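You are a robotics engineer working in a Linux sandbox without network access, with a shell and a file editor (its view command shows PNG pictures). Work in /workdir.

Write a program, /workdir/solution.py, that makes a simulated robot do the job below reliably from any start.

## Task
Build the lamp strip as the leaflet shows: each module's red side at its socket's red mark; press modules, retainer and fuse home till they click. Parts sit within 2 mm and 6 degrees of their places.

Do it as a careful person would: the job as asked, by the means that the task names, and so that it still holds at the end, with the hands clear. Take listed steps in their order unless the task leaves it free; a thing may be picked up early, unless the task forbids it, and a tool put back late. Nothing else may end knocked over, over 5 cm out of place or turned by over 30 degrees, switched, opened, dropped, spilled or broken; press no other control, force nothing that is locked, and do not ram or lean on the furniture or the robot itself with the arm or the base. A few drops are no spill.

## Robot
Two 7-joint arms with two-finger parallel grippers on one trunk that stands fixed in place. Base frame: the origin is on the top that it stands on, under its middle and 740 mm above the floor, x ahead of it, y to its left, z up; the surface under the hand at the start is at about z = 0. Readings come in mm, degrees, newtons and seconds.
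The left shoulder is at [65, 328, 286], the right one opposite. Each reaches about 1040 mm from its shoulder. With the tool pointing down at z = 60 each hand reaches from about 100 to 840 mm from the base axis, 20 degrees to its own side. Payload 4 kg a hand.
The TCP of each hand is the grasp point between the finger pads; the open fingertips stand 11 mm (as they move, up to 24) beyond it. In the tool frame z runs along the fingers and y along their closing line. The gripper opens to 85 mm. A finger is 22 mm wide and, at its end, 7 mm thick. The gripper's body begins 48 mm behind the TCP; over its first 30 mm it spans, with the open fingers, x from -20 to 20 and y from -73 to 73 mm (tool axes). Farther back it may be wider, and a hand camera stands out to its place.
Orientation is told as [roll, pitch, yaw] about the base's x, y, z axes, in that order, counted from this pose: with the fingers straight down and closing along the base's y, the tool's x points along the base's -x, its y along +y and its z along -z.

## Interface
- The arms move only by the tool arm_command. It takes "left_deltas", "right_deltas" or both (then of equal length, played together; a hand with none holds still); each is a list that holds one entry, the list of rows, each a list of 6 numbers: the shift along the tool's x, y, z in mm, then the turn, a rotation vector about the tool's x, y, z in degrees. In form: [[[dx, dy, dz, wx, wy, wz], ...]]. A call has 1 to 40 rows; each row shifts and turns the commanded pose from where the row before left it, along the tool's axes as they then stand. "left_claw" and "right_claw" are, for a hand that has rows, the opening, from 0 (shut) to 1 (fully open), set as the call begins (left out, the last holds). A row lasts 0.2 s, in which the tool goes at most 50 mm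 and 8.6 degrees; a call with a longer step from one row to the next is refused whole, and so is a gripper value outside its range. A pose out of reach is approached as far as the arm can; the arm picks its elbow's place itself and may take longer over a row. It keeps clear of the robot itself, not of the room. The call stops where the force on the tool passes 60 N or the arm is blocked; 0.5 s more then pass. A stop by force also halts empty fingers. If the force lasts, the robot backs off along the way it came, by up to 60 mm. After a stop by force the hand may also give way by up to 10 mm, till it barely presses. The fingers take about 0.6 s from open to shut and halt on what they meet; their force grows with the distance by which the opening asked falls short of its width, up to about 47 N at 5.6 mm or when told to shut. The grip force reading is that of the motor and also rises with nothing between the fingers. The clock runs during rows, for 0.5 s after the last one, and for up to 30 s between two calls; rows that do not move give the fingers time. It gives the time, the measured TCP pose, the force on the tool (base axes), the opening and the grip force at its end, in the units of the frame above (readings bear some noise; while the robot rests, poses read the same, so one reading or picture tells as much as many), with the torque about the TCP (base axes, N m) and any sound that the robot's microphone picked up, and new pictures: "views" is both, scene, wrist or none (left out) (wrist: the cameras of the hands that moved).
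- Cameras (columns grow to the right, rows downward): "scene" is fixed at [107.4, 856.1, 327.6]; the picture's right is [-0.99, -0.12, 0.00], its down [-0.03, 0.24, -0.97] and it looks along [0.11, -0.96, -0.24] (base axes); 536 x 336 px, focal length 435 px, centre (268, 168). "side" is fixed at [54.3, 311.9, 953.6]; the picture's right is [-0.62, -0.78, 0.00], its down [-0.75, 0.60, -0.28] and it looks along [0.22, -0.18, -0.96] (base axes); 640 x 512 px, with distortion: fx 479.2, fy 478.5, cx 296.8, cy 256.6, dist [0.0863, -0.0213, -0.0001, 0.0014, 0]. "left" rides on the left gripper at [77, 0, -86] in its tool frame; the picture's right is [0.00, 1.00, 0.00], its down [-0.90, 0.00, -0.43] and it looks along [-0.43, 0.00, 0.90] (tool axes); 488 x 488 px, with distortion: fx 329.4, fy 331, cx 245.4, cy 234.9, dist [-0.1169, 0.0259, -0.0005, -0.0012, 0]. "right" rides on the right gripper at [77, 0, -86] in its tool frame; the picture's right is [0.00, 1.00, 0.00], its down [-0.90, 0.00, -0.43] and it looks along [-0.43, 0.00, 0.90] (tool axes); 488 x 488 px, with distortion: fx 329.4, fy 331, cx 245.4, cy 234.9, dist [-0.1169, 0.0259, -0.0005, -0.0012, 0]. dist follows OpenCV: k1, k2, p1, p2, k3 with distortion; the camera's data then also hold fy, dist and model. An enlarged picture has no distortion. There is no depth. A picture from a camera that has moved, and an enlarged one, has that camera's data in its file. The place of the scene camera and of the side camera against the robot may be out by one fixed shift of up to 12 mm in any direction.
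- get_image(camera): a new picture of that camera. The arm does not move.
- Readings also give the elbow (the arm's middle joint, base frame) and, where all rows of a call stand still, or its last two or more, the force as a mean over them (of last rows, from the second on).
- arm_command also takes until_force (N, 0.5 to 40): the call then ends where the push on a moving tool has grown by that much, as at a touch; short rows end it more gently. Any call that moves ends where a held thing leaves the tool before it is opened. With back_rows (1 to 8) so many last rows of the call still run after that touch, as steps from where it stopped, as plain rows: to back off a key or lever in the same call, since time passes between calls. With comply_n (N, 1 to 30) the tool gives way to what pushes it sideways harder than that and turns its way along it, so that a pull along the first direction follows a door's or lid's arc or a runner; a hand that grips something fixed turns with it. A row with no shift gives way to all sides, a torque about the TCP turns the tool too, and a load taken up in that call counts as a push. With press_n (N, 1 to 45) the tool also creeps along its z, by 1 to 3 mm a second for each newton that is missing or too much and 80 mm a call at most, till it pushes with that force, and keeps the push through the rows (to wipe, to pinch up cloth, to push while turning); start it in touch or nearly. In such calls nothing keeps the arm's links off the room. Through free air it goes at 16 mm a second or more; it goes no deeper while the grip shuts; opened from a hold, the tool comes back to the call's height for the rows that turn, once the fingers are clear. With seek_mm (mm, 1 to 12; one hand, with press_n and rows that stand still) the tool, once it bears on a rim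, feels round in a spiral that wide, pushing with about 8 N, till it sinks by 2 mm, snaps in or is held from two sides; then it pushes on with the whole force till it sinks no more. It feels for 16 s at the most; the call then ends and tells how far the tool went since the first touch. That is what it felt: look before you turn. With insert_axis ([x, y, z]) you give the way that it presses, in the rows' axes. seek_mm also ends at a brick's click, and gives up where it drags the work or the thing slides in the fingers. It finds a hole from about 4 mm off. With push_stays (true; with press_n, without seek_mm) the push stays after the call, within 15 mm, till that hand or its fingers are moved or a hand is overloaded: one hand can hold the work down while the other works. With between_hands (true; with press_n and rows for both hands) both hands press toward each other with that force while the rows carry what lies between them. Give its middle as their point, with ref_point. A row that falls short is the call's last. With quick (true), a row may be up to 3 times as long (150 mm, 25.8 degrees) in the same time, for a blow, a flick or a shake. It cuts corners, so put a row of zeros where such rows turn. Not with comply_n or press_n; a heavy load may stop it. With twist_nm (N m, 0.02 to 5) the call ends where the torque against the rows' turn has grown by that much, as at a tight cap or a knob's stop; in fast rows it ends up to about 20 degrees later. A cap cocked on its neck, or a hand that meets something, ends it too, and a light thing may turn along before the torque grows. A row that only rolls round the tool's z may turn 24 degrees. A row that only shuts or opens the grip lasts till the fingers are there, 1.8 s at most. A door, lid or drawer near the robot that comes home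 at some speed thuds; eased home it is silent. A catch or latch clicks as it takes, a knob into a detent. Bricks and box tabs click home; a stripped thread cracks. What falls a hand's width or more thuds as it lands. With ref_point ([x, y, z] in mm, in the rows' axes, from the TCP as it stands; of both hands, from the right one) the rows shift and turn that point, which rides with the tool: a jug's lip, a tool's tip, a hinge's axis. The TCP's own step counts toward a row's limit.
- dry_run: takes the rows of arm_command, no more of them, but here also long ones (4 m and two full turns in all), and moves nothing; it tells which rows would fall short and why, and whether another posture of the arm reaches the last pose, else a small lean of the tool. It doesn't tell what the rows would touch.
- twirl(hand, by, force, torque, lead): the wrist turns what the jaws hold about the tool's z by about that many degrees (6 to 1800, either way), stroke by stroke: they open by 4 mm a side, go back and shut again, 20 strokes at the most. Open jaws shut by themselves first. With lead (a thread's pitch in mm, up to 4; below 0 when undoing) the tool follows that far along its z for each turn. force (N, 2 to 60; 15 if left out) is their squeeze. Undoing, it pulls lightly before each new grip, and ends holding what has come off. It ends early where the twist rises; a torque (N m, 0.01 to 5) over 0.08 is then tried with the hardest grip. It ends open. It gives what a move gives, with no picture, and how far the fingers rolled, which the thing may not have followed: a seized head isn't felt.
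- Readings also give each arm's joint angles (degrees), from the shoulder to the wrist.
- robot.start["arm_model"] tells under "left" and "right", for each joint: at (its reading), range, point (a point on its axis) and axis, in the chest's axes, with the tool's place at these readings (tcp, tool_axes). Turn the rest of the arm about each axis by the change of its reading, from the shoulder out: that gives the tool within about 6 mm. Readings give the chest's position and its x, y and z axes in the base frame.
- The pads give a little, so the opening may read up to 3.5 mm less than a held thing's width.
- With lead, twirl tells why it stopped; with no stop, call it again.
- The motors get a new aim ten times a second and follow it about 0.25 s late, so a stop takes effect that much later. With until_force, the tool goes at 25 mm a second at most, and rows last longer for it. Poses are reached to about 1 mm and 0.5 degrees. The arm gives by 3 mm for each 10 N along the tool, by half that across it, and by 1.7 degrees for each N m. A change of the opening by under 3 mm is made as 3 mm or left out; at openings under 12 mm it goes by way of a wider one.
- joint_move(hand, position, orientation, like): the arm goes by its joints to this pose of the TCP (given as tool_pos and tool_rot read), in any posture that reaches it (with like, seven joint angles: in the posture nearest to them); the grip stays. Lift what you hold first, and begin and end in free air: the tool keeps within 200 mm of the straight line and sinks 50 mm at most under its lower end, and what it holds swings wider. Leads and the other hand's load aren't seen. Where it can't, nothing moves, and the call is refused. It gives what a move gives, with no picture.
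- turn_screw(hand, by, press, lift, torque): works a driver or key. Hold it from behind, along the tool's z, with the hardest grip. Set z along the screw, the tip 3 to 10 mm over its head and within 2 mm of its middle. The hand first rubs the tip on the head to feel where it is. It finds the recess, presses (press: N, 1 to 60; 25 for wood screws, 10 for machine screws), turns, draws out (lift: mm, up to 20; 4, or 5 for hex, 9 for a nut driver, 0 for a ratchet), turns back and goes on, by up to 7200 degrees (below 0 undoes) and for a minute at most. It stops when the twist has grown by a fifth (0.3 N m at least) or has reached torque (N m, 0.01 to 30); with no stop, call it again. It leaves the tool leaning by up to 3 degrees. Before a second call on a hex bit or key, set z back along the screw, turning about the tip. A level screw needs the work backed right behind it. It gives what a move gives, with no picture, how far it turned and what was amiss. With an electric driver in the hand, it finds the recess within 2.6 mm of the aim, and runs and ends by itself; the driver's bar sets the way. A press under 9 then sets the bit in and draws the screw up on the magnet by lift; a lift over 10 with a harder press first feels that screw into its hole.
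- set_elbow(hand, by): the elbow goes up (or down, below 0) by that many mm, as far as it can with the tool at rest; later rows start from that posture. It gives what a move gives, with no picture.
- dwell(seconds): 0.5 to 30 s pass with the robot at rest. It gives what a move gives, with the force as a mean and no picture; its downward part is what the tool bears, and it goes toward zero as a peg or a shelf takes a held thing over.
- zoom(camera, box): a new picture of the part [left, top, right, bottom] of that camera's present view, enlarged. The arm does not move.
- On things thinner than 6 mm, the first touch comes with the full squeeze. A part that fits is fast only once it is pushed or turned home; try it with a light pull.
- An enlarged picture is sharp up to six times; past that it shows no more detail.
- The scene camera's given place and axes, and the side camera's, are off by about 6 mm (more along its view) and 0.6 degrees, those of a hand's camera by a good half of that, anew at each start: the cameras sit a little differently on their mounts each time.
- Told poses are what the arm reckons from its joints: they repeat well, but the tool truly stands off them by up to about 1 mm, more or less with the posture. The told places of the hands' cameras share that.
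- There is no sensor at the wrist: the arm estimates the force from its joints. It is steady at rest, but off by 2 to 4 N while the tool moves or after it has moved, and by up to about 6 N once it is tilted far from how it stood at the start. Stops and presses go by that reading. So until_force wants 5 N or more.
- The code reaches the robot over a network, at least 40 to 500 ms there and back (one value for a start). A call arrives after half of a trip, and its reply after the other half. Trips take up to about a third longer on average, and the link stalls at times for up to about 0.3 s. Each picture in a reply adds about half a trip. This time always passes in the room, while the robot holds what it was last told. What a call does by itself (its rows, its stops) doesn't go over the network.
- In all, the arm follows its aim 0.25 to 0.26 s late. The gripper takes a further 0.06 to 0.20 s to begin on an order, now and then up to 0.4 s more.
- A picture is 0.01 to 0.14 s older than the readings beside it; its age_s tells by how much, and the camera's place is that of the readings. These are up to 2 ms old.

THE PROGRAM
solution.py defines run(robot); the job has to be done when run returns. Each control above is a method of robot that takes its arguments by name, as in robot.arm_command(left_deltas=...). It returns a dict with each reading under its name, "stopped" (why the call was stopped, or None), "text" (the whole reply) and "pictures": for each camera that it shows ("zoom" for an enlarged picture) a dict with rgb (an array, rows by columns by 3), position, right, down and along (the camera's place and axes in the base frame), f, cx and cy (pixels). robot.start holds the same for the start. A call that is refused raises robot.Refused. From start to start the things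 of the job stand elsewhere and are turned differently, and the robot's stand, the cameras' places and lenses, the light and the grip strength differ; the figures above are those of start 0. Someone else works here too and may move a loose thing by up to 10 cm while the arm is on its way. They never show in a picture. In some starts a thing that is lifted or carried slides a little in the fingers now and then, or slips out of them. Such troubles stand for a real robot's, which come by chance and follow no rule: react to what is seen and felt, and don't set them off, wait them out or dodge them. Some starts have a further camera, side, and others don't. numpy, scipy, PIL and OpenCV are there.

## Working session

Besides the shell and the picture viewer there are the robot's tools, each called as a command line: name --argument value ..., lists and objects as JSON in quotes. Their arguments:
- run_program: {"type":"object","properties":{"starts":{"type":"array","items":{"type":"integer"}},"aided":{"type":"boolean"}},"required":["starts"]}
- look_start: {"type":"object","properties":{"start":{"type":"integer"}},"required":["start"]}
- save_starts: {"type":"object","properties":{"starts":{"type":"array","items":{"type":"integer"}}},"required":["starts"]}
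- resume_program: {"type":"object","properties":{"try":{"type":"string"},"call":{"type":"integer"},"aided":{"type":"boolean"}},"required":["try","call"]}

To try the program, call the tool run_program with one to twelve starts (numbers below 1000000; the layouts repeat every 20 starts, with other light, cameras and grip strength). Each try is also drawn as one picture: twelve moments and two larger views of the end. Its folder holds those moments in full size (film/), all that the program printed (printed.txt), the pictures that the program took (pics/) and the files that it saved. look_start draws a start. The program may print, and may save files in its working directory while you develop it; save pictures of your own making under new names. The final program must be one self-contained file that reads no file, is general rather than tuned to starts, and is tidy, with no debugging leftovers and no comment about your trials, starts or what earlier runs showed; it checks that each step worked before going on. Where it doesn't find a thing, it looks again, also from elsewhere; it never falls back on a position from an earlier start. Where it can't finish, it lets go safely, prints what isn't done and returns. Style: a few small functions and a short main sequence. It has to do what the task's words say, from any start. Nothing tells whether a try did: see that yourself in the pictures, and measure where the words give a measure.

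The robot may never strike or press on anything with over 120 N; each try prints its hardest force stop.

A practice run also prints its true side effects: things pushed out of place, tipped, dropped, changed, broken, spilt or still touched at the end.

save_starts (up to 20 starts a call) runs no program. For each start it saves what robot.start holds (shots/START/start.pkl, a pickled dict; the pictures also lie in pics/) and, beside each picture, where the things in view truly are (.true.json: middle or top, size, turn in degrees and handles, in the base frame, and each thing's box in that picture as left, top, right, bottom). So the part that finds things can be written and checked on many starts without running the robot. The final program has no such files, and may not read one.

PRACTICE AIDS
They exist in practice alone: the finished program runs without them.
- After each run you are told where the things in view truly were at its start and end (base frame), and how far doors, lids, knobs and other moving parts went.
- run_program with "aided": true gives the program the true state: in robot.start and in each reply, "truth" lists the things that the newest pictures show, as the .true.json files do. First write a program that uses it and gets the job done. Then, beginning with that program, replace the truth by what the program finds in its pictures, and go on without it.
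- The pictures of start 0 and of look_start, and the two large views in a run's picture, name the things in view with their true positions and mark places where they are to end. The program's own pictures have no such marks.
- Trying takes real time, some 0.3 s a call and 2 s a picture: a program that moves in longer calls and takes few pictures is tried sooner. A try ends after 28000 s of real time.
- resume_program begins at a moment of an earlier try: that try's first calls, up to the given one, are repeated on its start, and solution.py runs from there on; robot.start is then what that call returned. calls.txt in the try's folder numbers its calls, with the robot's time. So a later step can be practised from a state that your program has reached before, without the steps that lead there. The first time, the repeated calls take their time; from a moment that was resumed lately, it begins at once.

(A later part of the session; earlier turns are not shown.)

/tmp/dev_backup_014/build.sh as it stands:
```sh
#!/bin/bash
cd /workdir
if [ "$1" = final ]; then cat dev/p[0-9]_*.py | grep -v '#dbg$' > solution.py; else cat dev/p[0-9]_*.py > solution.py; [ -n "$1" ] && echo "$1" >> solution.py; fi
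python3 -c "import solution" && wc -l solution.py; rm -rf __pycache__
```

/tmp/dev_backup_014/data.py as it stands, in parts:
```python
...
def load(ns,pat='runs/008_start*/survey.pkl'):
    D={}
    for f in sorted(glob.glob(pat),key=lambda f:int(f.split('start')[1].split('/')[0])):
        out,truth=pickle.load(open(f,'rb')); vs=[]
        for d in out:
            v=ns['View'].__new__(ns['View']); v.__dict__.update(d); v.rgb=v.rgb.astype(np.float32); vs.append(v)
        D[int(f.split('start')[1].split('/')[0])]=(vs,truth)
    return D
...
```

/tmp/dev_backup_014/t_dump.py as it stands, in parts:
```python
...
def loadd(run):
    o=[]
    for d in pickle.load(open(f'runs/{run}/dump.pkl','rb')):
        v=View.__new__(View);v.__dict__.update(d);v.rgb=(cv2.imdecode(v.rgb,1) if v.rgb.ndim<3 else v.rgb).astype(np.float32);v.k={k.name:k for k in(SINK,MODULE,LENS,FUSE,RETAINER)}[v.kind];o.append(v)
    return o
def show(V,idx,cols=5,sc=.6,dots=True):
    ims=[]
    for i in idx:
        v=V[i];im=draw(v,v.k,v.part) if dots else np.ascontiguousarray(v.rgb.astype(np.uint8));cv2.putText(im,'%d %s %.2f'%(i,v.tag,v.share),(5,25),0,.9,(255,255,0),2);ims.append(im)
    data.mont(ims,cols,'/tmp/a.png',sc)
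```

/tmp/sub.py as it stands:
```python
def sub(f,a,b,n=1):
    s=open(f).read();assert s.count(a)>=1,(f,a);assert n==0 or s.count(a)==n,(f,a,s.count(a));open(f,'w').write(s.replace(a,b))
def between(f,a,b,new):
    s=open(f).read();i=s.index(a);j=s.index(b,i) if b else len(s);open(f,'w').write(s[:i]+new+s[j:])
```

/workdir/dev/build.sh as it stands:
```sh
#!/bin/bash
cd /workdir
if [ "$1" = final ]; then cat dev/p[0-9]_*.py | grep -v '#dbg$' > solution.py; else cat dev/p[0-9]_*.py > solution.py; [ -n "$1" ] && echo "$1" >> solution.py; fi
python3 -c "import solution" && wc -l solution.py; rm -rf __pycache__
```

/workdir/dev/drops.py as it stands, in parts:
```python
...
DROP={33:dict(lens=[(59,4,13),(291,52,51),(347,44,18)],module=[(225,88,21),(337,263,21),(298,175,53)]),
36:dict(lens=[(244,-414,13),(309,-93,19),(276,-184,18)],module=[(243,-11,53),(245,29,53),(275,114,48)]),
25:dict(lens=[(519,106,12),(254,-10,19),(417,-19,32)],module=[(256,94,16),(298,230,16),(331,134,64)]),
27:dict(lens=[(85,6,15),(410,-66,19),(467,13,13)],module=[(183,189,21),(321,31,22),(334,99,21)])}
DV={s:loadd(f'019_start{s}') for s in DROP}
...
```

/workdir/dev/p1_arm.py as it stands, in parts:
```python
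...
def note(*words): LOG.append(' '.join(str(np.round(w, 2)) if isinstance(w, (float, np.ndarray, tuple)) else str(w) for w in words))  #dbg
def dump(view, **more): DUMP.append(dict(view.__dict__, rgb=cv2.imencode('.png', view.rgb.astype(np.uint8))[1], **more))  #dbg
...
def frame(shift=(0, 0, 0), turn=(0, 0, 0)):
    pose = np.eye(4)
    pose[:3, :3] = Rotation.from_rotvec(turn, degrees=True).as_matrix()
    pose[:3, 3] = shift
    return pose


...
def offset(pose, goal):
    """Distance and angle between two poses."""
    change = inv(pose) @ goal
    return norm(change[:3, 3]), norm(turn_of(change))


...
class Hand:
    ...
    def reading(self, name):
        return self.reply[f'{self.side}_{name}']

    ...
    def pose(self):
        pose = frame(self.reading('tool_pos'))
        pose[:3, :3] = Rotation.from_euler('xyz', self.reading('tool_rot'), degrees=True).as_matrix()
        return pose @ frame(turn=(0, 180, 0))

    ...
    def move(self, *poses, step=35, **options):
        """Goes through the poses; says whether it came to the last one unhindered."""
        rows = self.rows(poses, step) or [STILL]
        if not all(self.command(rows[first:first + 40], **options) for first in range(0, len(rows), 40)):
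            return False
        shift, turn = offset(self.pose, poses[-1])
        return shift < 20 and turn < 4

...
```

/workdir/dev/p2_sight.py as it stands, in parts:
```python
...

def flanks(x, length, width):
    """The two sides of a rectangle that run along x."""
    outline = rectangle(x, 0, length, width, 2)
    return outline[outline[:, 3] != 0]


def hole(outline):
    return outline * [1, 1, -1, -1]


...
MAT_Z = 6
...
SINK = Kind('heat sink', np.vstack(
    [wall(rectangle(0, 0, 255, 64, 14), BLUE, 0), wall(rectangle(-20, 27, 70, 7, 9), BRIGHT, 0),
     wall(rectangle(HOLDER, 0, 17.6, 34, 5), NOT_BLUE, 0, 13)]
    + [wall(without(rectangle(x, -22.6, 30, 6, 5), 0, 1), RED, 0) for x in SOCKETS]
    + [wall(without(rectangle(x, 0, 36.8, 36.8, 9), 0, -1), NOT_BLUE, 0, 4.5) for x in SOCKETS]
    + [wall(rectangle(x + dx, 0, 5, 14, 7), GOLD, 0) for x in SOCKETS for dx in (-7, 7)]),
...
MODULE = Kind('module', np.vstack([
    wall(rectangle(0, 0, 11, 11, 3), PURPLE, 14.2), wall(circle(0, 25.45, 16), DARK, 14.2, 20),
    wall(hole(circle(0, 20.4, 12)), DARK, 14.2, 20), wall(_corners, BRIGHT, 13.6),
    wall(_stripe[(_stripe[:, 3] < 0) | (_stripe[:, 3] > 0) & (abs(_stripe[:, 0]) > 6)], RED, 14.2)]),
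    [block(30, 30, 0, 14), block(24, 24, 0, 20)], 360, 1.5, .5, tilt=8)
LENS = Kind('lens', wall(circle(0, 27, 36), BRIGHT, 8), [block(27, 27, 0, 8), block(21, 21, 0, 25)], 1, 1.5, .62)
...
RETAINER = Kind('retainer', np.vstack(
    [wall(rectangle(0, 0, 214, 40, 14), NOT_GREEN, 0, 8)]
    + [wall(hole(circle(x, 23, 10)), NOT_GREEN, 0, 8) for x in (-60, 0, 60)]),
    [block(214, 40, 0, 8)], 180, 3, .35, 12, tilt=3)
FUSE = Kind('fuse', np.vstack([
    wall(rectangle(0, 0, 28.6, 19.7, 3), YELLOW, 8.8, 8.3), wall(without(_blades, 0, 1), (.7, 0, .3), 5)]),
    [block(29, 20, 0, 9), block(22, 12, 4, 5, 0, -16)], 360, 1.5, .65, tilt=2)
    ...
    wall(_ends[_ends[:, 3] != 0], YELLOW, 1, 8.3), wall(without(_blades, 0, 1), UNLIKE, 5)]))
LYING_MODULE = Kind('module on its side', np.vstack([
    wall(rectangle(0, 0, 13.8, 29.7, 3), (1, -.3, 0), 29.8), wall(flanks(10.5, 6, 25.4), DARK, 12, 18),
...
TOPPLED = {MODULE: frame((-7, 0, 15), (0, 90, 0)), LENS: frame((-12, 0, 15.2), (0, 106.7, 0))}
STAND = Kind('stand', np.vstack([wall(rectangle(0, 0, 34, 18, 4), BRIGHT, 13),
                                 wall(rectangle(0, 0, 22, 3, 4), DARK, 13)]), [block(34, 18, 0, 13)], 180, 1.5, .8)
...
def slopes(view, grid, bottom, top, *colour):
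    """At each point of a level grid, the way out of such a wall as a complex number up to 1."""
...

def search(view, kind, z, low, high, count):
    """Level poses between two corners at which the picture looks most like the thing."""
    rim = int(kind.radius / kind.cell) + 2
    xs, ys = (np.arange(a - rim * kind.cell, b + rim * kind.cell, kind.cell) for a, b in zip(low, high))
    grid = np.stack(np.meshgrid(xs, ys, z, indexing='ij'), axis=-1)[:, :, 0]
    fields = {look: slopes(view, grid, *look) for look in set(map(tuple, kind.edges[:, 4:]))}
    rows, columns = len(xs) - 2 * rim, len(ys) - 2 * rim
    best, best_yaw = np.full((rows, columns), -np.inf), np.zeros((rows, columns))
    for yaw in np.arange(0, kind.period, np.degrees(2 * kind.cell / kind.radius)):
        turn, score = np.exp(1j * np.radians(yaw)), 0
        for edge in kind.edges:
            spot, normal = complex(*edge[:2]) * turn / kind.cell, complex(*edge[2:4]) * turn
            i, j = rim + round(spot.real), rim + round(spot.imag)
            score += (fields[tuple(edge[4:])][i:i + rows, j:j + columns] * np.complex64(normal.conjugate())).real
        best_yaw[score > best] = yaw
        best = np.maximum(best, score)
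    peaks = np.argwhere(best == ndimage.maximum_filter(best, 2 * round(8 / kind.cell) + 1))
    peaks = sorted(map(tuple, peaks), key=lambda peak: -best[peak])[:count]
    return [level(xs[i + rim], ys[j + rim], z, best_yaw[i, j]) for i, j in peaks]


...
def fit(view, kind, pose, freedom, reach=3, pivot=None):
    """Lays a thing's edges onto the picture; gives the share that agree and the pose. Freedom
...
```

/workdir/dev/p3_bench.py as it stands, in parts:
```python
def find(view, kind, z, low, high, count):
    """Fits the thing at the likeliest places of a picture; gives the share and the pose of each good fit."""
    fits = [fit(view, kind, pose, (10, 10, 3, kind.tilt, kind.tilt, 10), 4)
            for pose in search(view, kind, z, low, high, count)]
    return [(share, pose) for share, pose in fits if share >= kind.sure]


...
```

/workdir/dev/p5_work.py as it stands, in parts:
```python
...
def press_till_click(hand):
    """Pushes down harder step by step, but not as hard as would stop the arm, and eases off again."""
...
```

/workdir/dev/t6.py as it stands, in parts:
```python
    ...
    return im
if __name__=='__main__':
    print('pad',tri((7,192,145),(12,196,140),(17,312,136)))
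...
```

resume_program --try "022_start49" --call 325

```text
start 49: the program ran to its end; ended at 693 s after 8 calls; force stops 1, the hardest at 60 N; side effects: none; picture: runs/024_start49/film.png
truly, at the start (base frame, mm): finned heat sink middle [295.0, -10.0, 40.0], turned -90.0 degrees; frosted lens middle [153.0, -117.0, 13.0], turned -133.0 degrees; frosted lens middle [370.0, -309.0, 19.0], turned 101.0 degrees; frosted lens middle [483.0, -188.0, 19.0], turned 47.0 degrees; white lamp module middle [221.0, 199.0, 16.0], turned 102.0 degrees; white lamp module middle [286.0, 232.0, 16.0], turned -109.0 degrees; white lamp module middle [425.0, 200.0, 16.0], turned 128.0 degrees; black lens retainer middle [415.0, -10.0, 22.0], turned -90.0 degrees; yellow blade fuse middle [472.0, -68.0, 11.0], turned 149.0 degrees; lamp strip leaflet middle [620.0, -13.0, 133.0], turned -89.0 degrees; lamp strip kit board middle [355.0, -10.0, 10.0], turned -90.0 degrees
truly, at the end (base frame, mm): finned heat sink middle [292.0, -12.0, 40.0], turned -90.0 degrees; frosted lens middle [293.0, 68.0, 65.0], turned -132.0 degrees; frosted lens middle [293.0, -52.0, 65.0], turned -176.0 degrees; frosted lens middle [292.0, 8.0, 65.0], turned 76.0 degrees; black lens retainer middle [292.0, 8.0, 66.0], turned -90.0 degrees; yellow blade fuse middle [293.0, -122.0, 55.0], turned -90.0 degrees; lamp strip kit board middle [355.0, -10.0, 10.0], turned -90.0 degrees; lamp strip leaflet middle [620.0, -13.0, 133.0], turned -89.0 degrees
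[ 293.1 -123.8   95.1] [0.1, 1.2, 2.8]
[ 292.9 -124.2  135.5] True
  top press [-2.2, 5.0, 25.9] [ 292.4 -123.9   99.4] 13.4
  top press [-4.1, 9.0, 39.1] [ 292.5 -124.3   98.9] 20.78
  top press [-4.4, 9.8, 46.0] [ 292.6 -124.4   98.8] 24.7
  top press [-4.7, 11.3, 50.1] [ 292.7 -124.5   98.7] 26.89
  top press [-4.8, 11.5, 51.8] [ 292.8 -124.5   98.6] 27.99
  top press [-4.7, 11.6, 51.5] [ 292.8 -124.5   98.6] 28.67
     >> 691.6 stopped in row 1 (left hand): the force on the tool passed its limit at 60 N (the readings are from after the stop) ['heard: snap']
  top press [0.1, 1.2, 2.8] [ 293.1 -123.8   95.1] 29.43
```

```bash
cd /workdir/dev; cat > /tmp/e3.py <<'EOF'
exec(open('/tmp/sub.py').read())
between('p5_work.py', "def press_till_click(hand):", "def press_from_above", '''def press_till_click(hand):
    """Pushes down harder step by step, giving way to the sides so that the push stays straight."""
    strained = np.zeros(3)
    for _ in range(10):
        x, y, z = hand.reading('contact_force')
        if hand.clicked or z > 56:
            break
        step = (x / 6, y / 6, (z - 59) / 5)
        hand.move(frame(step) @ hand.pose, step=1)
        strained += step
        note('  top press', hand.reading('contact_force'), hand.pose[:3, 3], strained)  #dbg
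        if hand.reply['stopped']:
            return
    hand.move(frame(-strained) @ hand.pose, step=5)


''')
EOF
python3 /tmp/e3.py; cd ..; dev/build.sh "$(cat dev/resume_head.txt)"'
def run(robot):
    b = resumed(robot); hand = b.hands[1]
    press_till_click(hand); print(hand.pose[:3,3], hand.reading("contact_force"))
    hand.rise(); print(hand.pose[:3,3], hand.clicked)
    print("\n".join(LOG))
'
```

```text
1102 solution.py
```

resume_program --try "022_start49" --call 325

```text
start 49: the program ran to its end; ended at 692 s after 6 calls; force stops 0; side effects: none; picture: runs/025_start49/film.png
truly, at the start (base frame, mm): finned heat sink middle [295.0, -10.0, 40.0], turned -90.0 degrees; frosted lens middle [153.0, -117.0, 13.0], turned -133.0 degrees; frosted lens middle [370.0, -309.0, 19.0], turned 101.0 degrees; frosted lens middle [483.0, -188.0, 19.0], turned 47.0 degrees; white lamp module middle [221.0, 199.0, 16.0], turned 102.0 degrees; white lamp module middle [286.0, 232.0, 16.0], turned -109.0 degrees; white lamp module middle [425.0, 200.0, 16.0], turned 128.0 degrees; black lens retainer middle [415.0, -10.0, 22.0], turned -90.0 degrees; yellow blade fuse middle [472.0, -68.0, 11.0], turned 149.0 degrees; lamp strip leaflet middle [620.0, -13.0, 133.0], turned -89.0 degrees; lamp strip kit board middle [355.0, -10.0, 10.0], turned -90.0 degrees
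truly, at the end (base frame, mm): finned heat sink middle [292.0, -12.0, 40.0], turned -90.0 degrees; frosted lens middle [293.0, 68.0, 65.0], turned -132.0 degrees; frosted lens middle [293.0, -52.0, 65.0], turned -176.0 degrees; frosted lens middle [292.0, 8.0, 65.0], turned 76.0 degrees; black lens retainer middle [292.0, 8.0, 66.0], turned -90.0 degrees; yellow blade fuse middle [293.0, -122.0, 55.0], turned -90.0 degrees; lamp strip kit board middle [355.0, -10.0, 10.0], turned -90.0 degrees; lamp strip leaflet middle [620.0, -13.0, 133.0], turned -89.0 degrees
[ 292.8 -122.2   98.4] [0.2, 0.9, 0.6]
[ 292.7 -121.9  135.8] True
  top press [-2.8, 3.4, 22.4] [ 292.4 -123.8   99.4] [ -0.15   0.17 -11.4 ]
  top press [-2.8, 6.1, 34.7] [ 292.4 -124.    99.3] [ -0.62   0.73 -18.72]
  top press [-3.1, 7.2, 43.4] [ 292.4 -124.    98.9] [ -1.08   1.75 -23.58]
     >> 688.5 None ['heard: snap']
  top press [-2.4, 7.1, 42.1] [ 292.5 -122.6   94.7] [ -1.6    2.95 -26.7 ]
```

```bash
cd /workdir/dev; sed -i 's|step = (x / 6, y / 6, (z - 59) / 5)|step = (x / 4, y / 4, (z - 59) / 5)|' p5_work.py; ./build.sh; cd ..; grep -n -B12 -A16 "left the tool" runs/022_start42/log.txt | cut -c1-200 | head -70; grep -B3 "TROUBLE the lens does not look" runs/022_start42/log.txt | cut -c1-200
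```

```text
1090 solution.py
187-  miss [ 0.13 -0.16 -0.49] [-0.2   0.28 -0.4 ]
188-     >> 558.7 stopped in row 13 (right hand): the force on the tool changed by as much as was asked []
189-  in hand 0.55 [-0.01  0.    0.  ] [ 0.    0.   -0.02]
190-  touch [0.23 0.23 1.33] [-0.36  0.18 -0.38] [1.1, -0.1, 1.9]
191-     >> 562.1 None ['heard: snap']
192-  press [-3.7, -12.3, 45.1] 40.0 [ 1.4   0.56 -1.52]
193-  try right 18.18
194-way fuse False right cost 18.18 [46 46] [398. -94.   7.] [ 375. -181.    6.] lean 0 [ 35.  38.   0. 113.   2.  29. -29.] [ 25.  35.   0. 124.   0.  22.  65.]
195-located fuse 1.0 [397.4 -93.1   6.5] 8.0 moved 0.8
196-  hover 1.0 [2.63 0.77] [397.9  -92.9    6.21]
197-  hover 0.88 [0.82 0.74] [397.69 -92.84   6.16]
198-  gap 32.0 48.9 [-0.6, -0.3, 0.5]
199:     >> 591.3 stopped in row 13 (right hand): the held thing left the tool []
200:TROUBLE the right hand did not arrive (stopped in row 13 (right hand): the held thing left the tool; the commanded pose is now the measured one) at 591.3
201-found heat sink 0.78 [242.8  88.1  37.1] -90
202-found fuse 1.0 [ 416.2 -173.5    5.5] -119
203-found stand 1.0 [ 363.9 -111.6    2.1] 0
204-  try left 12.61
205-way fuse False left cost 12.61 [43 43] [ 416. -173.    6.] [ 236. -180.    6.] lean 0 [ 55.  57.   0.  66.   0.  57. -27.] [ 71.  49.   0.  86.   0.  45. -71.]
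206-located fuse 1.0 [ 416.8 -173.8    7.8] -118.6 moved 0.73
207-  hover 1.0 [1.7  0.69] [ 416.87 -173.96    7.91]
208-  hover 0.95 [1.01 0.46] [ 416.93 -173.83    7.68]
209-  hover 0.97 [0.46 0.11] [ 416.61 -173.94    7.8 ]
210-  gap 28.8 49.0 [1.1, -0.4, 1.1]
211-     >> 656.3 stopped in row 4 (left hand): the force on the tool changed by as much as was asked []
212-  try left 11.95
213-way fuse True left cost 11.95 [43 43] [ 236. -180.    6.] [242. -17.  60.] lean 60 [ 48.  82.   0.  39. -42. 104. 139.] [71. 50.  0. 83. 10. 76. 14.]
214-located fuse 1.0 [ 236.2 -179.8    7. ] -89.7 moved 0.39
215-  hover 1.0 [0.27 0.13] [ 236.15 -179.78    7.05]
216-  gap 28.8 48.1 [2.2, 2.2, 2.4]
  try left 7.01
way lens False left cost 7.01 [35.6 35.6] [ 63. -93.  19.] [374. 270.   6.] lean 24 [ 83.  49.   0.  86. -10.  67. -17.] [ 25.  41.   0. 112.  18.  48.  20.]
located lens 0.61 [  58.8 -102.1   15.2] 26.9 moved 10.03
TROUBLE the lens does not look as it should at 379.9
```

```bash
cd /workdir; cat dev/drops.py | cut -c1-400 | head -40; cat dev/t_dump.py; cat dev/ns.py | head -30; cat /tmp/t2.py
```

```text
exec(open('dev/t_dump.py').read())
DROP={33:dict(lens=[(59,4,13),(291,52,51),(347,44,18)],module=[(225,88,21),(337,263,21),(298,175,53)]),
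36:dict(lens=[(244,-414,13),(309,-93,19),(276,-184,18)],module=[(243,-11,53),(245,29,53),(275,114,48)]),
25:dict(lens=[(519,106,12),(254,-10,19),(417,-19,32)],module=[(256,94,16),(298,230,16),(331,134,64)]),
27:dict(lens=[(85,6,15),(410,-66,19),(467,13,13)],module=[(183,189,21),(321,31,22),(334,99,21)])}
DV={s:loadd(f'019_start{s}') for s in DROP}
def crop(v,p,r=30,n=200):
    u=v.project(np.array(p,float));h=r*v.focal/norm(v.camera[:3,3]-p)
    if not(0<u[0]<488 and 0<u[1]<488): return None
    M=np.array([[n/2/h,0,n/2-u[0]*n/2/h],[0,n/2/h,n/2-u[1]*n/2/h]]);return cv2.warpAffine(v.rgb.astype(np.uint8),M,(n,n),flags=cv2.INTER_CUBIC),h
exec(open('dev/ns.py').read())
def loadd(run):
    o=[]
    for d in pickle.load(open(f'runs/{run}/dump.pkl','rb')):
        v=View.__new__(View);v.__dict__.update(d);v.rgb=(cv2.imdecode(v.rgb,1) if v.rgb.ndim<3 else v.rgb).astype(np.float32);v.k={k.name:k for k in(SINK,MODULE,LENS,FUSE,RETAINER)}[v.kind];o.append(v)
    return o
def show(V,idx,cols=5,sc=.6,dots=True):
    ims=[]
    for i in idx:
        v=V[i];im=draw(v,v.k,v.part) if dots else np.ascontiguousarray(v.rgb.astype(np.uint8));cv2.putText(im,'%d %s %.2f'%(i,v.tag,v.share),(5,25),0,.9,(255,255,0),2);ims.append(im)
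    data.mont(ims,cols,'/tmp/a.png',sc)
import glob,sys,numpy as np,cv2
sys.path.insert(0,'/workdir/dev')
for f in sorted(glob.glob('/workdir/dev/p[0-9]_*.py')): exec(compile(open(f).read(),f,'exec'))
import data
np.set_printoptions(suppress=True,precision=2,linewidth=170)
def draw(view,kind,pose,im=None,col=(0,255,255)):
    im=np.ascontiguousarray(view.rgb.astype(np.uint8)) if im is None else im
    e=kind.edges;eye=apply(inv(pose),view.camera[:3,3]);faces=np.sum((eye[:2]-e[:,:2])*e[:,2:4],axis=1)>0
    for u in view.project(apply(pose,np.c_[e[:,:2],np.where(faces,e[:,4],e[:,5])])):
        if abs(u).max()<2000: cv2.circle(im,tuple(int(a) for a in u*16),16,col,-1,cv2.LINE_AA,4)
    return im
KN={'sink':SINK,'module':MODULE,'frosted':LENS,'fuse':FUSE,'retainer':RETAINER}
def kind_of(t): return next((k for n,k in KN.items() if n in t['name']),None)
import pickle,collections
def recal(D,M):
    for s in D:
        for v in D[s][0]: v.camera=v.told@M[s,v.hand][0]
def edge_stats(kind,items,reach=1):
    """mean miss (model outside of the real edge = positive) by group"""
    G=collections.defaultdict(list)
    for v,P in items:
        eye=apply(inv(P),v.camera[:3,3])
        groups=collections.defaultdict(list)
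        for i,e in enumerate(kind.edges):
            n=tuple(e[2:4].round(1)) if abs(e[2:4]).max()==1 and (e[4],e[5]) not in((14,20.5),(5,8)) else ('o',np.sign(e[2:4]@(e[:2]-[60*round(e[0]/60),0])))
            groups[(tuple(e[4:].tolist()),tuple(map(str,n)),bool(e[4]!=e[5] and (eye[:2]-e[:2])@e[2:4]>0))].append(i)
        for k,i in groups.items():
            m=trace(v,kind.edges[i],P,reach)(inv(v.camera)@P)
            G[k]+=list(m)+[np.nan]*(len(i)-len(m))
    for k in sorted(G):
exec(open('dev/drops.py').read())
OUT=pickle.load(open('/tmp/cands.pkl','rb'))
for (s,k),C in OUT.items():
    V=[v for v in DV[s] if v.tag=='survey'][-4:];G=collections.defaultdict(list)
    for sh,vi,up,z,P in sorted(C,key=lambda c:-c[0]):
        c=P[:3,3]+[0,0,12];d=[norm(V[vi].project(c)-V[vi].project(np.array(p,float))) for p in DROP[s][k]]
        key=DROP[s][k][int(np.argmin(d))] if min(d)<14 else 'false'
        G[key].append('%s%d:%.2f v%d z%d'%('U' if up else 'L',z,sh,vi,P[2,3])+(str(P[:2,3].round().astype(int)) if key=='false' else ''))
    for key in [*DROP[s][k],'false']: print(s,k[:3],key,' | '.join(G[key][:6]))
```

```bash
cd /workdir; cat > /tmp/slides.py <<'EOF'
import glob,re,numpy as np
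for f in sorted(glob.glob('runs/01[3-6]*/log.txt')+glob.glob('runs/02[0-2]*/log.txt')):
    kind=None;o=[];first=False
    for l in open(f):
        if l.startswith('way'): kind=l.split()[1]+l.split()[2][0];n=0
        if 'in hand' in l:
            v=np.array(re.findall(r'\[([^]]*)\]',l)[0].split(),float);r=np.array(re.findall(r'\[([^]]*)\]',l)[1].split(),float);n+=1
            if np.linalg.norm(v)>(2.2 if n==1 else 1.3): o.append(f'{kind}#{n}:{v.round(1)}r{np.linalg.norm(r):.0f}')
        if 'left the tool' in l and '>>' in l: o.append(kind+':OUT')
    if o: print(f.split('/')[1],' '.join(o).replace('  ',' ')[:300])
EOF
python3 /tmp/slides.py
```

```text
013_start2 fuseF#1:[-2. -0.2 -3.4]r0
014_start20 fuseT#6:[ 0.5 -1.5 -0.4]r0
014_start21 fuseT#6:[-0.6 -7.6 -2.2]r0
014_start22 retainerT#2:[-0. -0.2 -2.7]r0 fuseF#1:[-2.7 -0.4 -3.1]r0
014_start23 lensT#3:[ 0.1 -0.8 1.1]r1 fuseT#5:[ 0.9 -2.6 -0.8]r0
014_start24 lensT#2:[0.1 0.9 1.3]r1 lensT#3:[0.1 1. 1.5]r1
014_start25 lensT#2:[0.1 1. 1.6]r1 fuseT#5:[ 1.  5.1 -1.7]r0
014_start27 lensT#3:[0.1 0.7 1.1]r1
014_start29 moduleT#2:[-0. -0.5 -3.6]r0 retainerT#4:[ 0.6 0.3 -1.5]r1 fuseT#2:[ 0.1 -3.5 -2.6]r0 fuseT#3:[-0.1 -0.5 -4.3]r0
014_start30 lensT#8:[ 0. -0.8 -1.2]r1
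014_start31 moduleT#2:[-0.  0.1 -4.8]r0 moduleT#2:[ 0. -0.3 -1.8]r1 lensT#2:[ 0. -0.7 1.1]r1 fuseT#5:[-1.2 -2.9 -0.8]r0
016_start28 moduleT#3:[ 0. -0.1 -2.4]r1 moduleT#5:[-1.3 0. -0.8]r2 moduleT#6:[ 1.4 -0.  1. ]r2 moduleT#2:[ 0.  0. -2.6]r1
016_start36 moduleT#2:[-0. -0.5 -1.8]r0 fuseF:OUT fuseT#2:[-0.1 2.2 -1.8]r0
020_start37 moduleT#3:[ 0.  0.1 -1.4]r0
020_start39 retainerT:OUT retainerT:OUT
020_start42 moduleT#2:[ 0. -0.2 -4.1]r1 fuseT#2:[-0.1 0.6 -2.9]r0
020_start44 moduleT#2:[ 0.3 -0.1 -5.5]r2 moduleT#3:[-0.5 -0.1 -1.5]r1 retainerT#4:[ 0.2 -1.4 2. ]r1 retainerT#6:[-0.3 0.4 -2.3]r1 fuseT#2:[ 0.1 1. -1.4]r0
022_start42 fuseF:OUT
022_start47 moduleT#2:[ 0.1 -0.4 -2.1]r1 lensT#2:[ 0. -0. -3.6]r0
022_start50 fuseT#3:[-0. -0.2 -1.9]r0
022_start51 moduleT#3:[ 0. -0. -3.6]r1 retainerT#2:[ 0.  0.2 -3.7]r1 fuseT#2:[-0.1 -0.1 -2.1]r0
```

```bash
cd /workdir; grep -n -B3 -A3 "left the tool \[" runs/020_start39/log.txt | cut -c1-200; cat > /tmp/v.py <<'EOF'
exec(open('dev/t_dump.py').read())
V=loadd('020_start39')
sv=[i for i,v in enumerate(V) if v.tag=='survey']
print(sv)
show(V,sv[8:12]+sv[12:16],4,.8,False)
EOF
python3 /tmp/v.py
```

```text
177-  hover 0.5 [0.71 0.14] [367.03 140.79  18.  ]
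178-  gap 39.9 50.2 [-0.7, -0.7, 1.0]
179-  in hand 0.59 [ 0.06  0.51 -0.21] [0.32 0.15 0.05]
180:     >> 514.1 stopped in row 4 (right hand): the held thing left the tool []
181-TROUBLE the right hand did not arrive (stopped in row 4 (right hand): the held thing left the tool; the commanded pose is now the measured one) at 514.1
182-found heat sink 0.81 [245.7 139.7  36.8] -90
183-found retainer 0.83 [365.3 139.1  18.4] 92
--
194-  in hand 0.59 [ 0.07 -0.27 -0.65] [ 0.59 -0.24 -0.25]
195-located heat sink 0.51 [245.1 140.9  38.4] -89.8 moved 1.32
196-  in hand 0.62 [-0.06 -0.04 -0.28] [ 0.2  -0.01 -0.  ]
197:     >> 583.0 stopped in row 4 (right hand): the held thing left the tool []
198-TROUBLE the right hand did not arrive (stopped in row 4 (right hand): the held thing left the tool; the commanded pose is now the measured one) at 583.0
199-found heat sink 0.48 [245.5 141.   39.2] -90
200-found fuse 1.0 [299.  196.1   3. ] 82
[0, 1, 2, 3, 10, 11, 12, 13, 49, 50, 51, 52, 94, 95, 96, 97, 106, 107, 108, 109, 110, 111, 112, 113, 114, 115, 116, 117, 118, 119, 120, 121]
```

View /tmp/a.png

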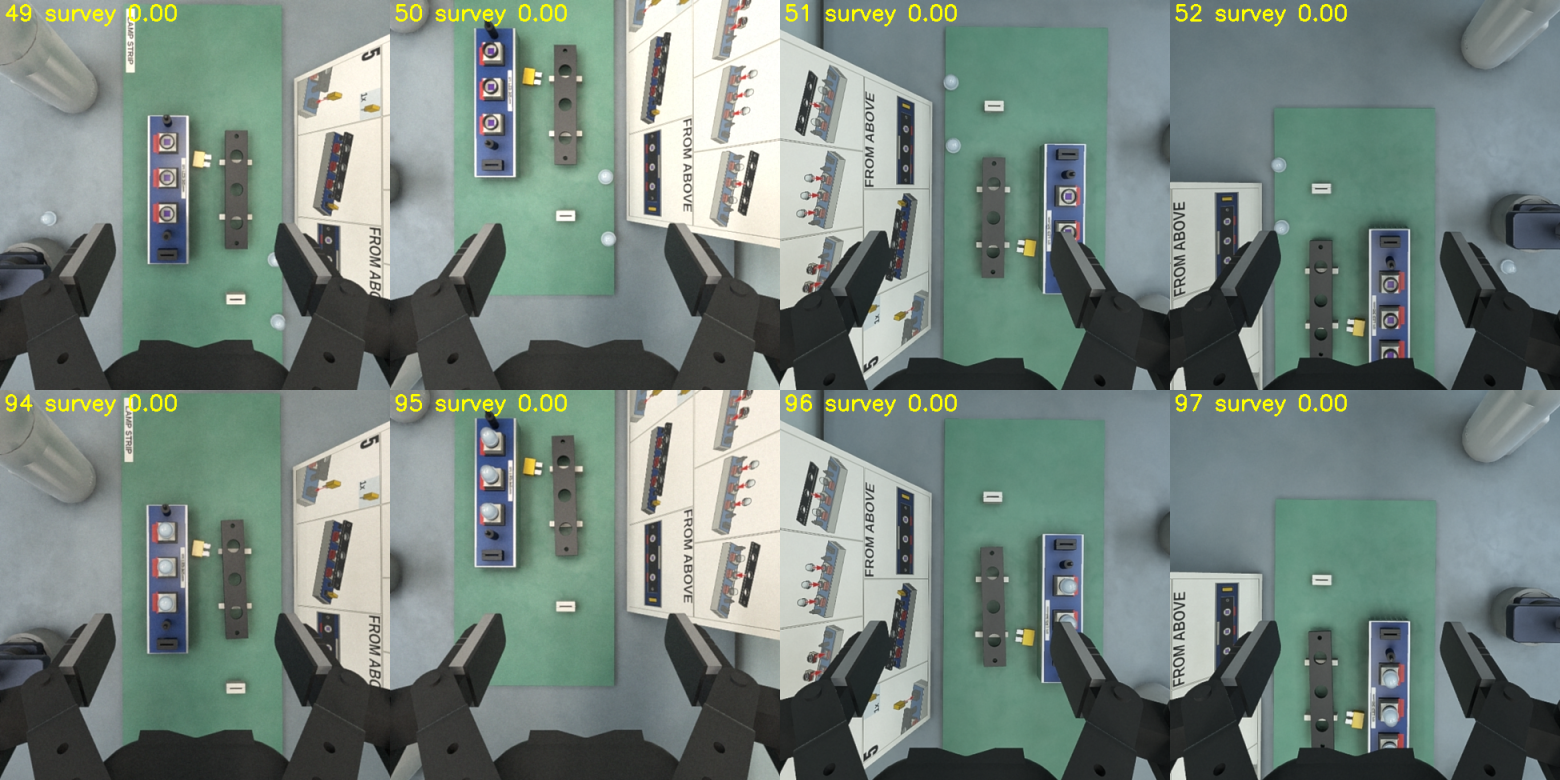

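```bash
cd /workdir; cat > /tmp/v.py <<'EOF'
exec(open('dev/t_dump.py').read())
V=loadd('020_start39')
show(V,[106,107,108,109],4,.7,False)
EOF
python3 /tmp/v.py
```

```text
(no output)
```

View /tmp/a.png

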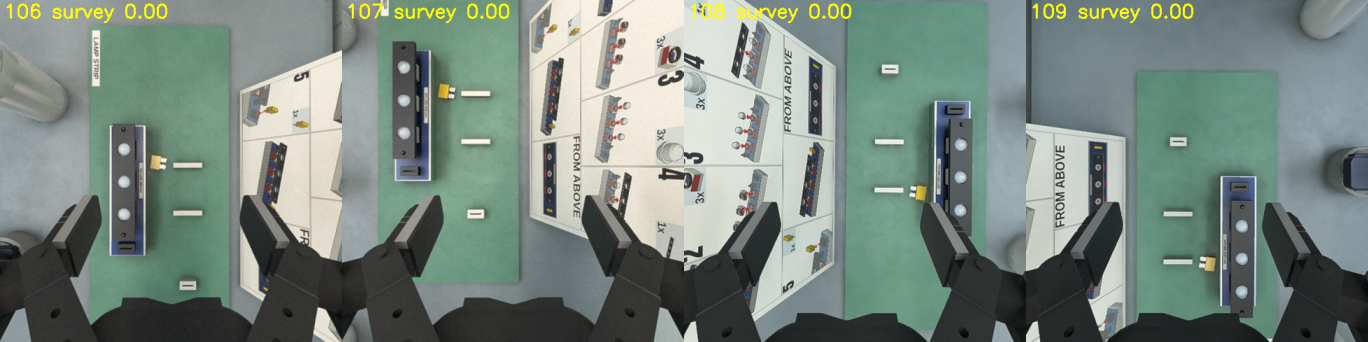

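```bash
cd /workdir/dev; cat > /tmp/e4.py <<'EOF'
exec(open('/tmp/sub.py').read())
between('p2_sight.py', "def flanks(", "def hole(", "")
between('p2_sight.py', "LYING_MODULE = Kind", "STAND = Kind", "")
sub('p2_sight.py', '''def search(view, kind, z, low, high, count):
    """Level poses between two corners at which the picture looks most like the thing."""''', '''def search(views, kind, z, low, high, count):
    """Level poses between two corners at which the pictures together look most like the thing."""''')
sub('p2_sight.py', "{look: slopes(view, grid, *look) for look in", "{look: sum(slopes(view, grid, *look) for view in views) for look in")
sub('p3_bench.py', "search(view, kind, z, low, high, count)]", "search([view], kind, z, low, high, count)]")
EOF
cp p2_sight.py /tmp/p2_with_lying.py; python3 /tmp/e4.py; cd ..; cat > dev/t_stray.py <<'EOF'
exec(open('dev/drops.py').read())
import time
from multiprocessing import Pool
V39=loadd('020_start39')
SETS={(s,k):([v for v in DV[s] if v.tag=='survey'][-4:],DROP[s][k]) for s in DROP for k in ('lens','module')}
for i in (106,110,114): SETS[i,'retainer']=(V39[i:i+4],[(245,160,67)])
SETS[94,'retainer']=(V39[94:98],[(365,139,22)])
SETS[94,'fuse']=(V39[94:98],[(299,196,11)])
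K={k.name:k for k in (MODULE,LENS,FUSE,RETAINER)}
def job(key):
    views,truth=SETS[key];kind=K[key[1]];t=time.time()
    sink=max((m for v in views for m in find(v,SINK,37.6,(0,-480),(560,560),3)),key=lambda m:m[0])[1]
    C=[]
    for z in range(MAT_Z,82,4):
        for pose in search(views,kind,z,sink[:2,3]-170,sink[:2,3]+170,3):
            fits=[fit(v,kind,pose,(10,10,.5,kind.tilt,kind.tilt,10),4) for v in views]
            C.append((pose,[(sh,offset(pose,p)[0]) for sh,p in fits]))
    return key,C,time.time()-t
if __name__=='__main__':
    with Pool(6) as p: R=p.map(job,list(SETS))
    pickle.dump(R,open('/tmp/stray.pkl','wb'))
EOF
nproc; time python3 dev/t_stray.py; cat > /tmp/t3.py <<'EOF'
exec(open('dev/t_stray.py').read().split("if __name__")[0])
for key,C,t in pickle.load(open('/tmp/stray.pkl','rb')):
    kind=K[key[1]];S=[]
    for pose,F in C:
        w=sorted((sh/(1+(d/5)**2) for sh,d in F),reverse=True);S.append((np.mean(w[:2]),pose,F))
    S.sort(key=lambda s:-s[0]);seen=[];o=[]
    for s,pose,F in S:
        if all(norm(pose[:2,3]-q)>20 for q in seen):
            seen.append(pose[:2,3]);tr=[p for p in SETS[key][1] if norm(pose[:2,3]-p[:2])<15]
            o.append('%.2f%s%s'%(s,'*%d'%tr[0][2] if tr else '',pose[:3,3].round().astype(int).tolist()))
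    print(key,'%.0fs'%t,SETS[key][1],'\n     ',' '.join(o[:5]).replace(', ',','))
EOF
python3 /tmp/t3.py
```

```text
2
(33, 'lens') 54s [(59, 4, 13), (291, 52, 51), (347, 44, 18)] 
      0.80*51[291,53,34] 0.51*18[347,44,10] 0.43[297,173,34] 0.40[297,113,30] 0.38[308,92,78]
(33, 'module') 86s [(225, 88, 21), (337, 263, 21), (298, 175, 53)] 
      0.64*53[299,174,46] 0.31[324,183,66] 0.28[287,44,26] 0.26[315,84,22] 0.25[287,110,26]
(36, 'lens') 53s [(244, -414, 13), (309, -93, 19), (276, -184, 18)] 
      0.98*19[309,-93,6] 0.55[324,-78,78] 0.49[244,-7,50] 0.47[283,2,62] 0.46[243,77,10]
(36, 'module') 86s [(243, -11, 53), (245, 29, 53), (275, 114, 48)] 
      0.78*48[276,114,38] 0.75*53[243,-12,46] 0.68*53[246,29,46] 0.21[235,-49,10] 0.18[237,75,18]
(25, 'lens') 53s [(519, 106, 12), (254, -10, 19), (417, -19, 32)] 
      0.77*19[253,-11,6] 0.60*32[415,-21,22] 0.47[256,93,6] 0.46[318,79,26] 0.43[397,-2,74]
(25, 'module') 87s [(256, 94, 16), (298, 230, 16), (331, 134, 64)] 
      0.85*16[255,93,6] 0.36[327,75,42] 0.28[321,-26,78] 0.28[318,19,46] 0.24[349,85,6]
(27, 'lens') 54s [(85, 6, 15), (410, -66, 19), (467, 13, 13)] 
      0.98*19[410,-65,6] 0.72*15[85,7,14] 0.51[245,169,30] 0.49[247,50,42] 0.43[247,113,30]
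(27, 'module') 82s [(183, 189, 21), (321, 31, 22), (334, 99, 21)] 
      0.28*22[317,32,6] 0.26[245,77,70] 0.24[292,49,74] 0.22[238,53,34] 0.22[238,107,34]
(106, 'retainer') 58s [(245, 160, 67)] 
      0.55*67[245,159,62] 0.37[242,222,58] 0.36[236,102,46] 0.27[224,165,22] 0.21[290,126,26]
(110, 'retainer') 50s [(245, 160, 67)] 
      0.43*67[243,159,66] 0.35[243,102,62] 0.28[246,216,74] 0.24[228,186,18] 0.23[228,117,18]
(114, 'retainer') 51s [(245, 160, 67)] 
      0.39*67[243,159,62] 0.34[237,105,50] 0.22[234,48,42] 0.19[288,171,14] 0.19[288,114,10]
(94, 'retainer') 50s [(365, 139, 22)] 
      0.67*22[364,138,26] 0.47[367,81,18] 0.45[364,198,26] 0.35[247,102,66] 0.34[244,159,54]
(94, 'fuse') 40s [(299, 196, 11)] 
      0.93*11[299,198,6] 0.45[313,180,66] 0.44[254,97,50] 0.41[256,154,54] 0.41[332,192,14]
real	2m31.084s
user	4m38.354s
sys	0m7.307s
```

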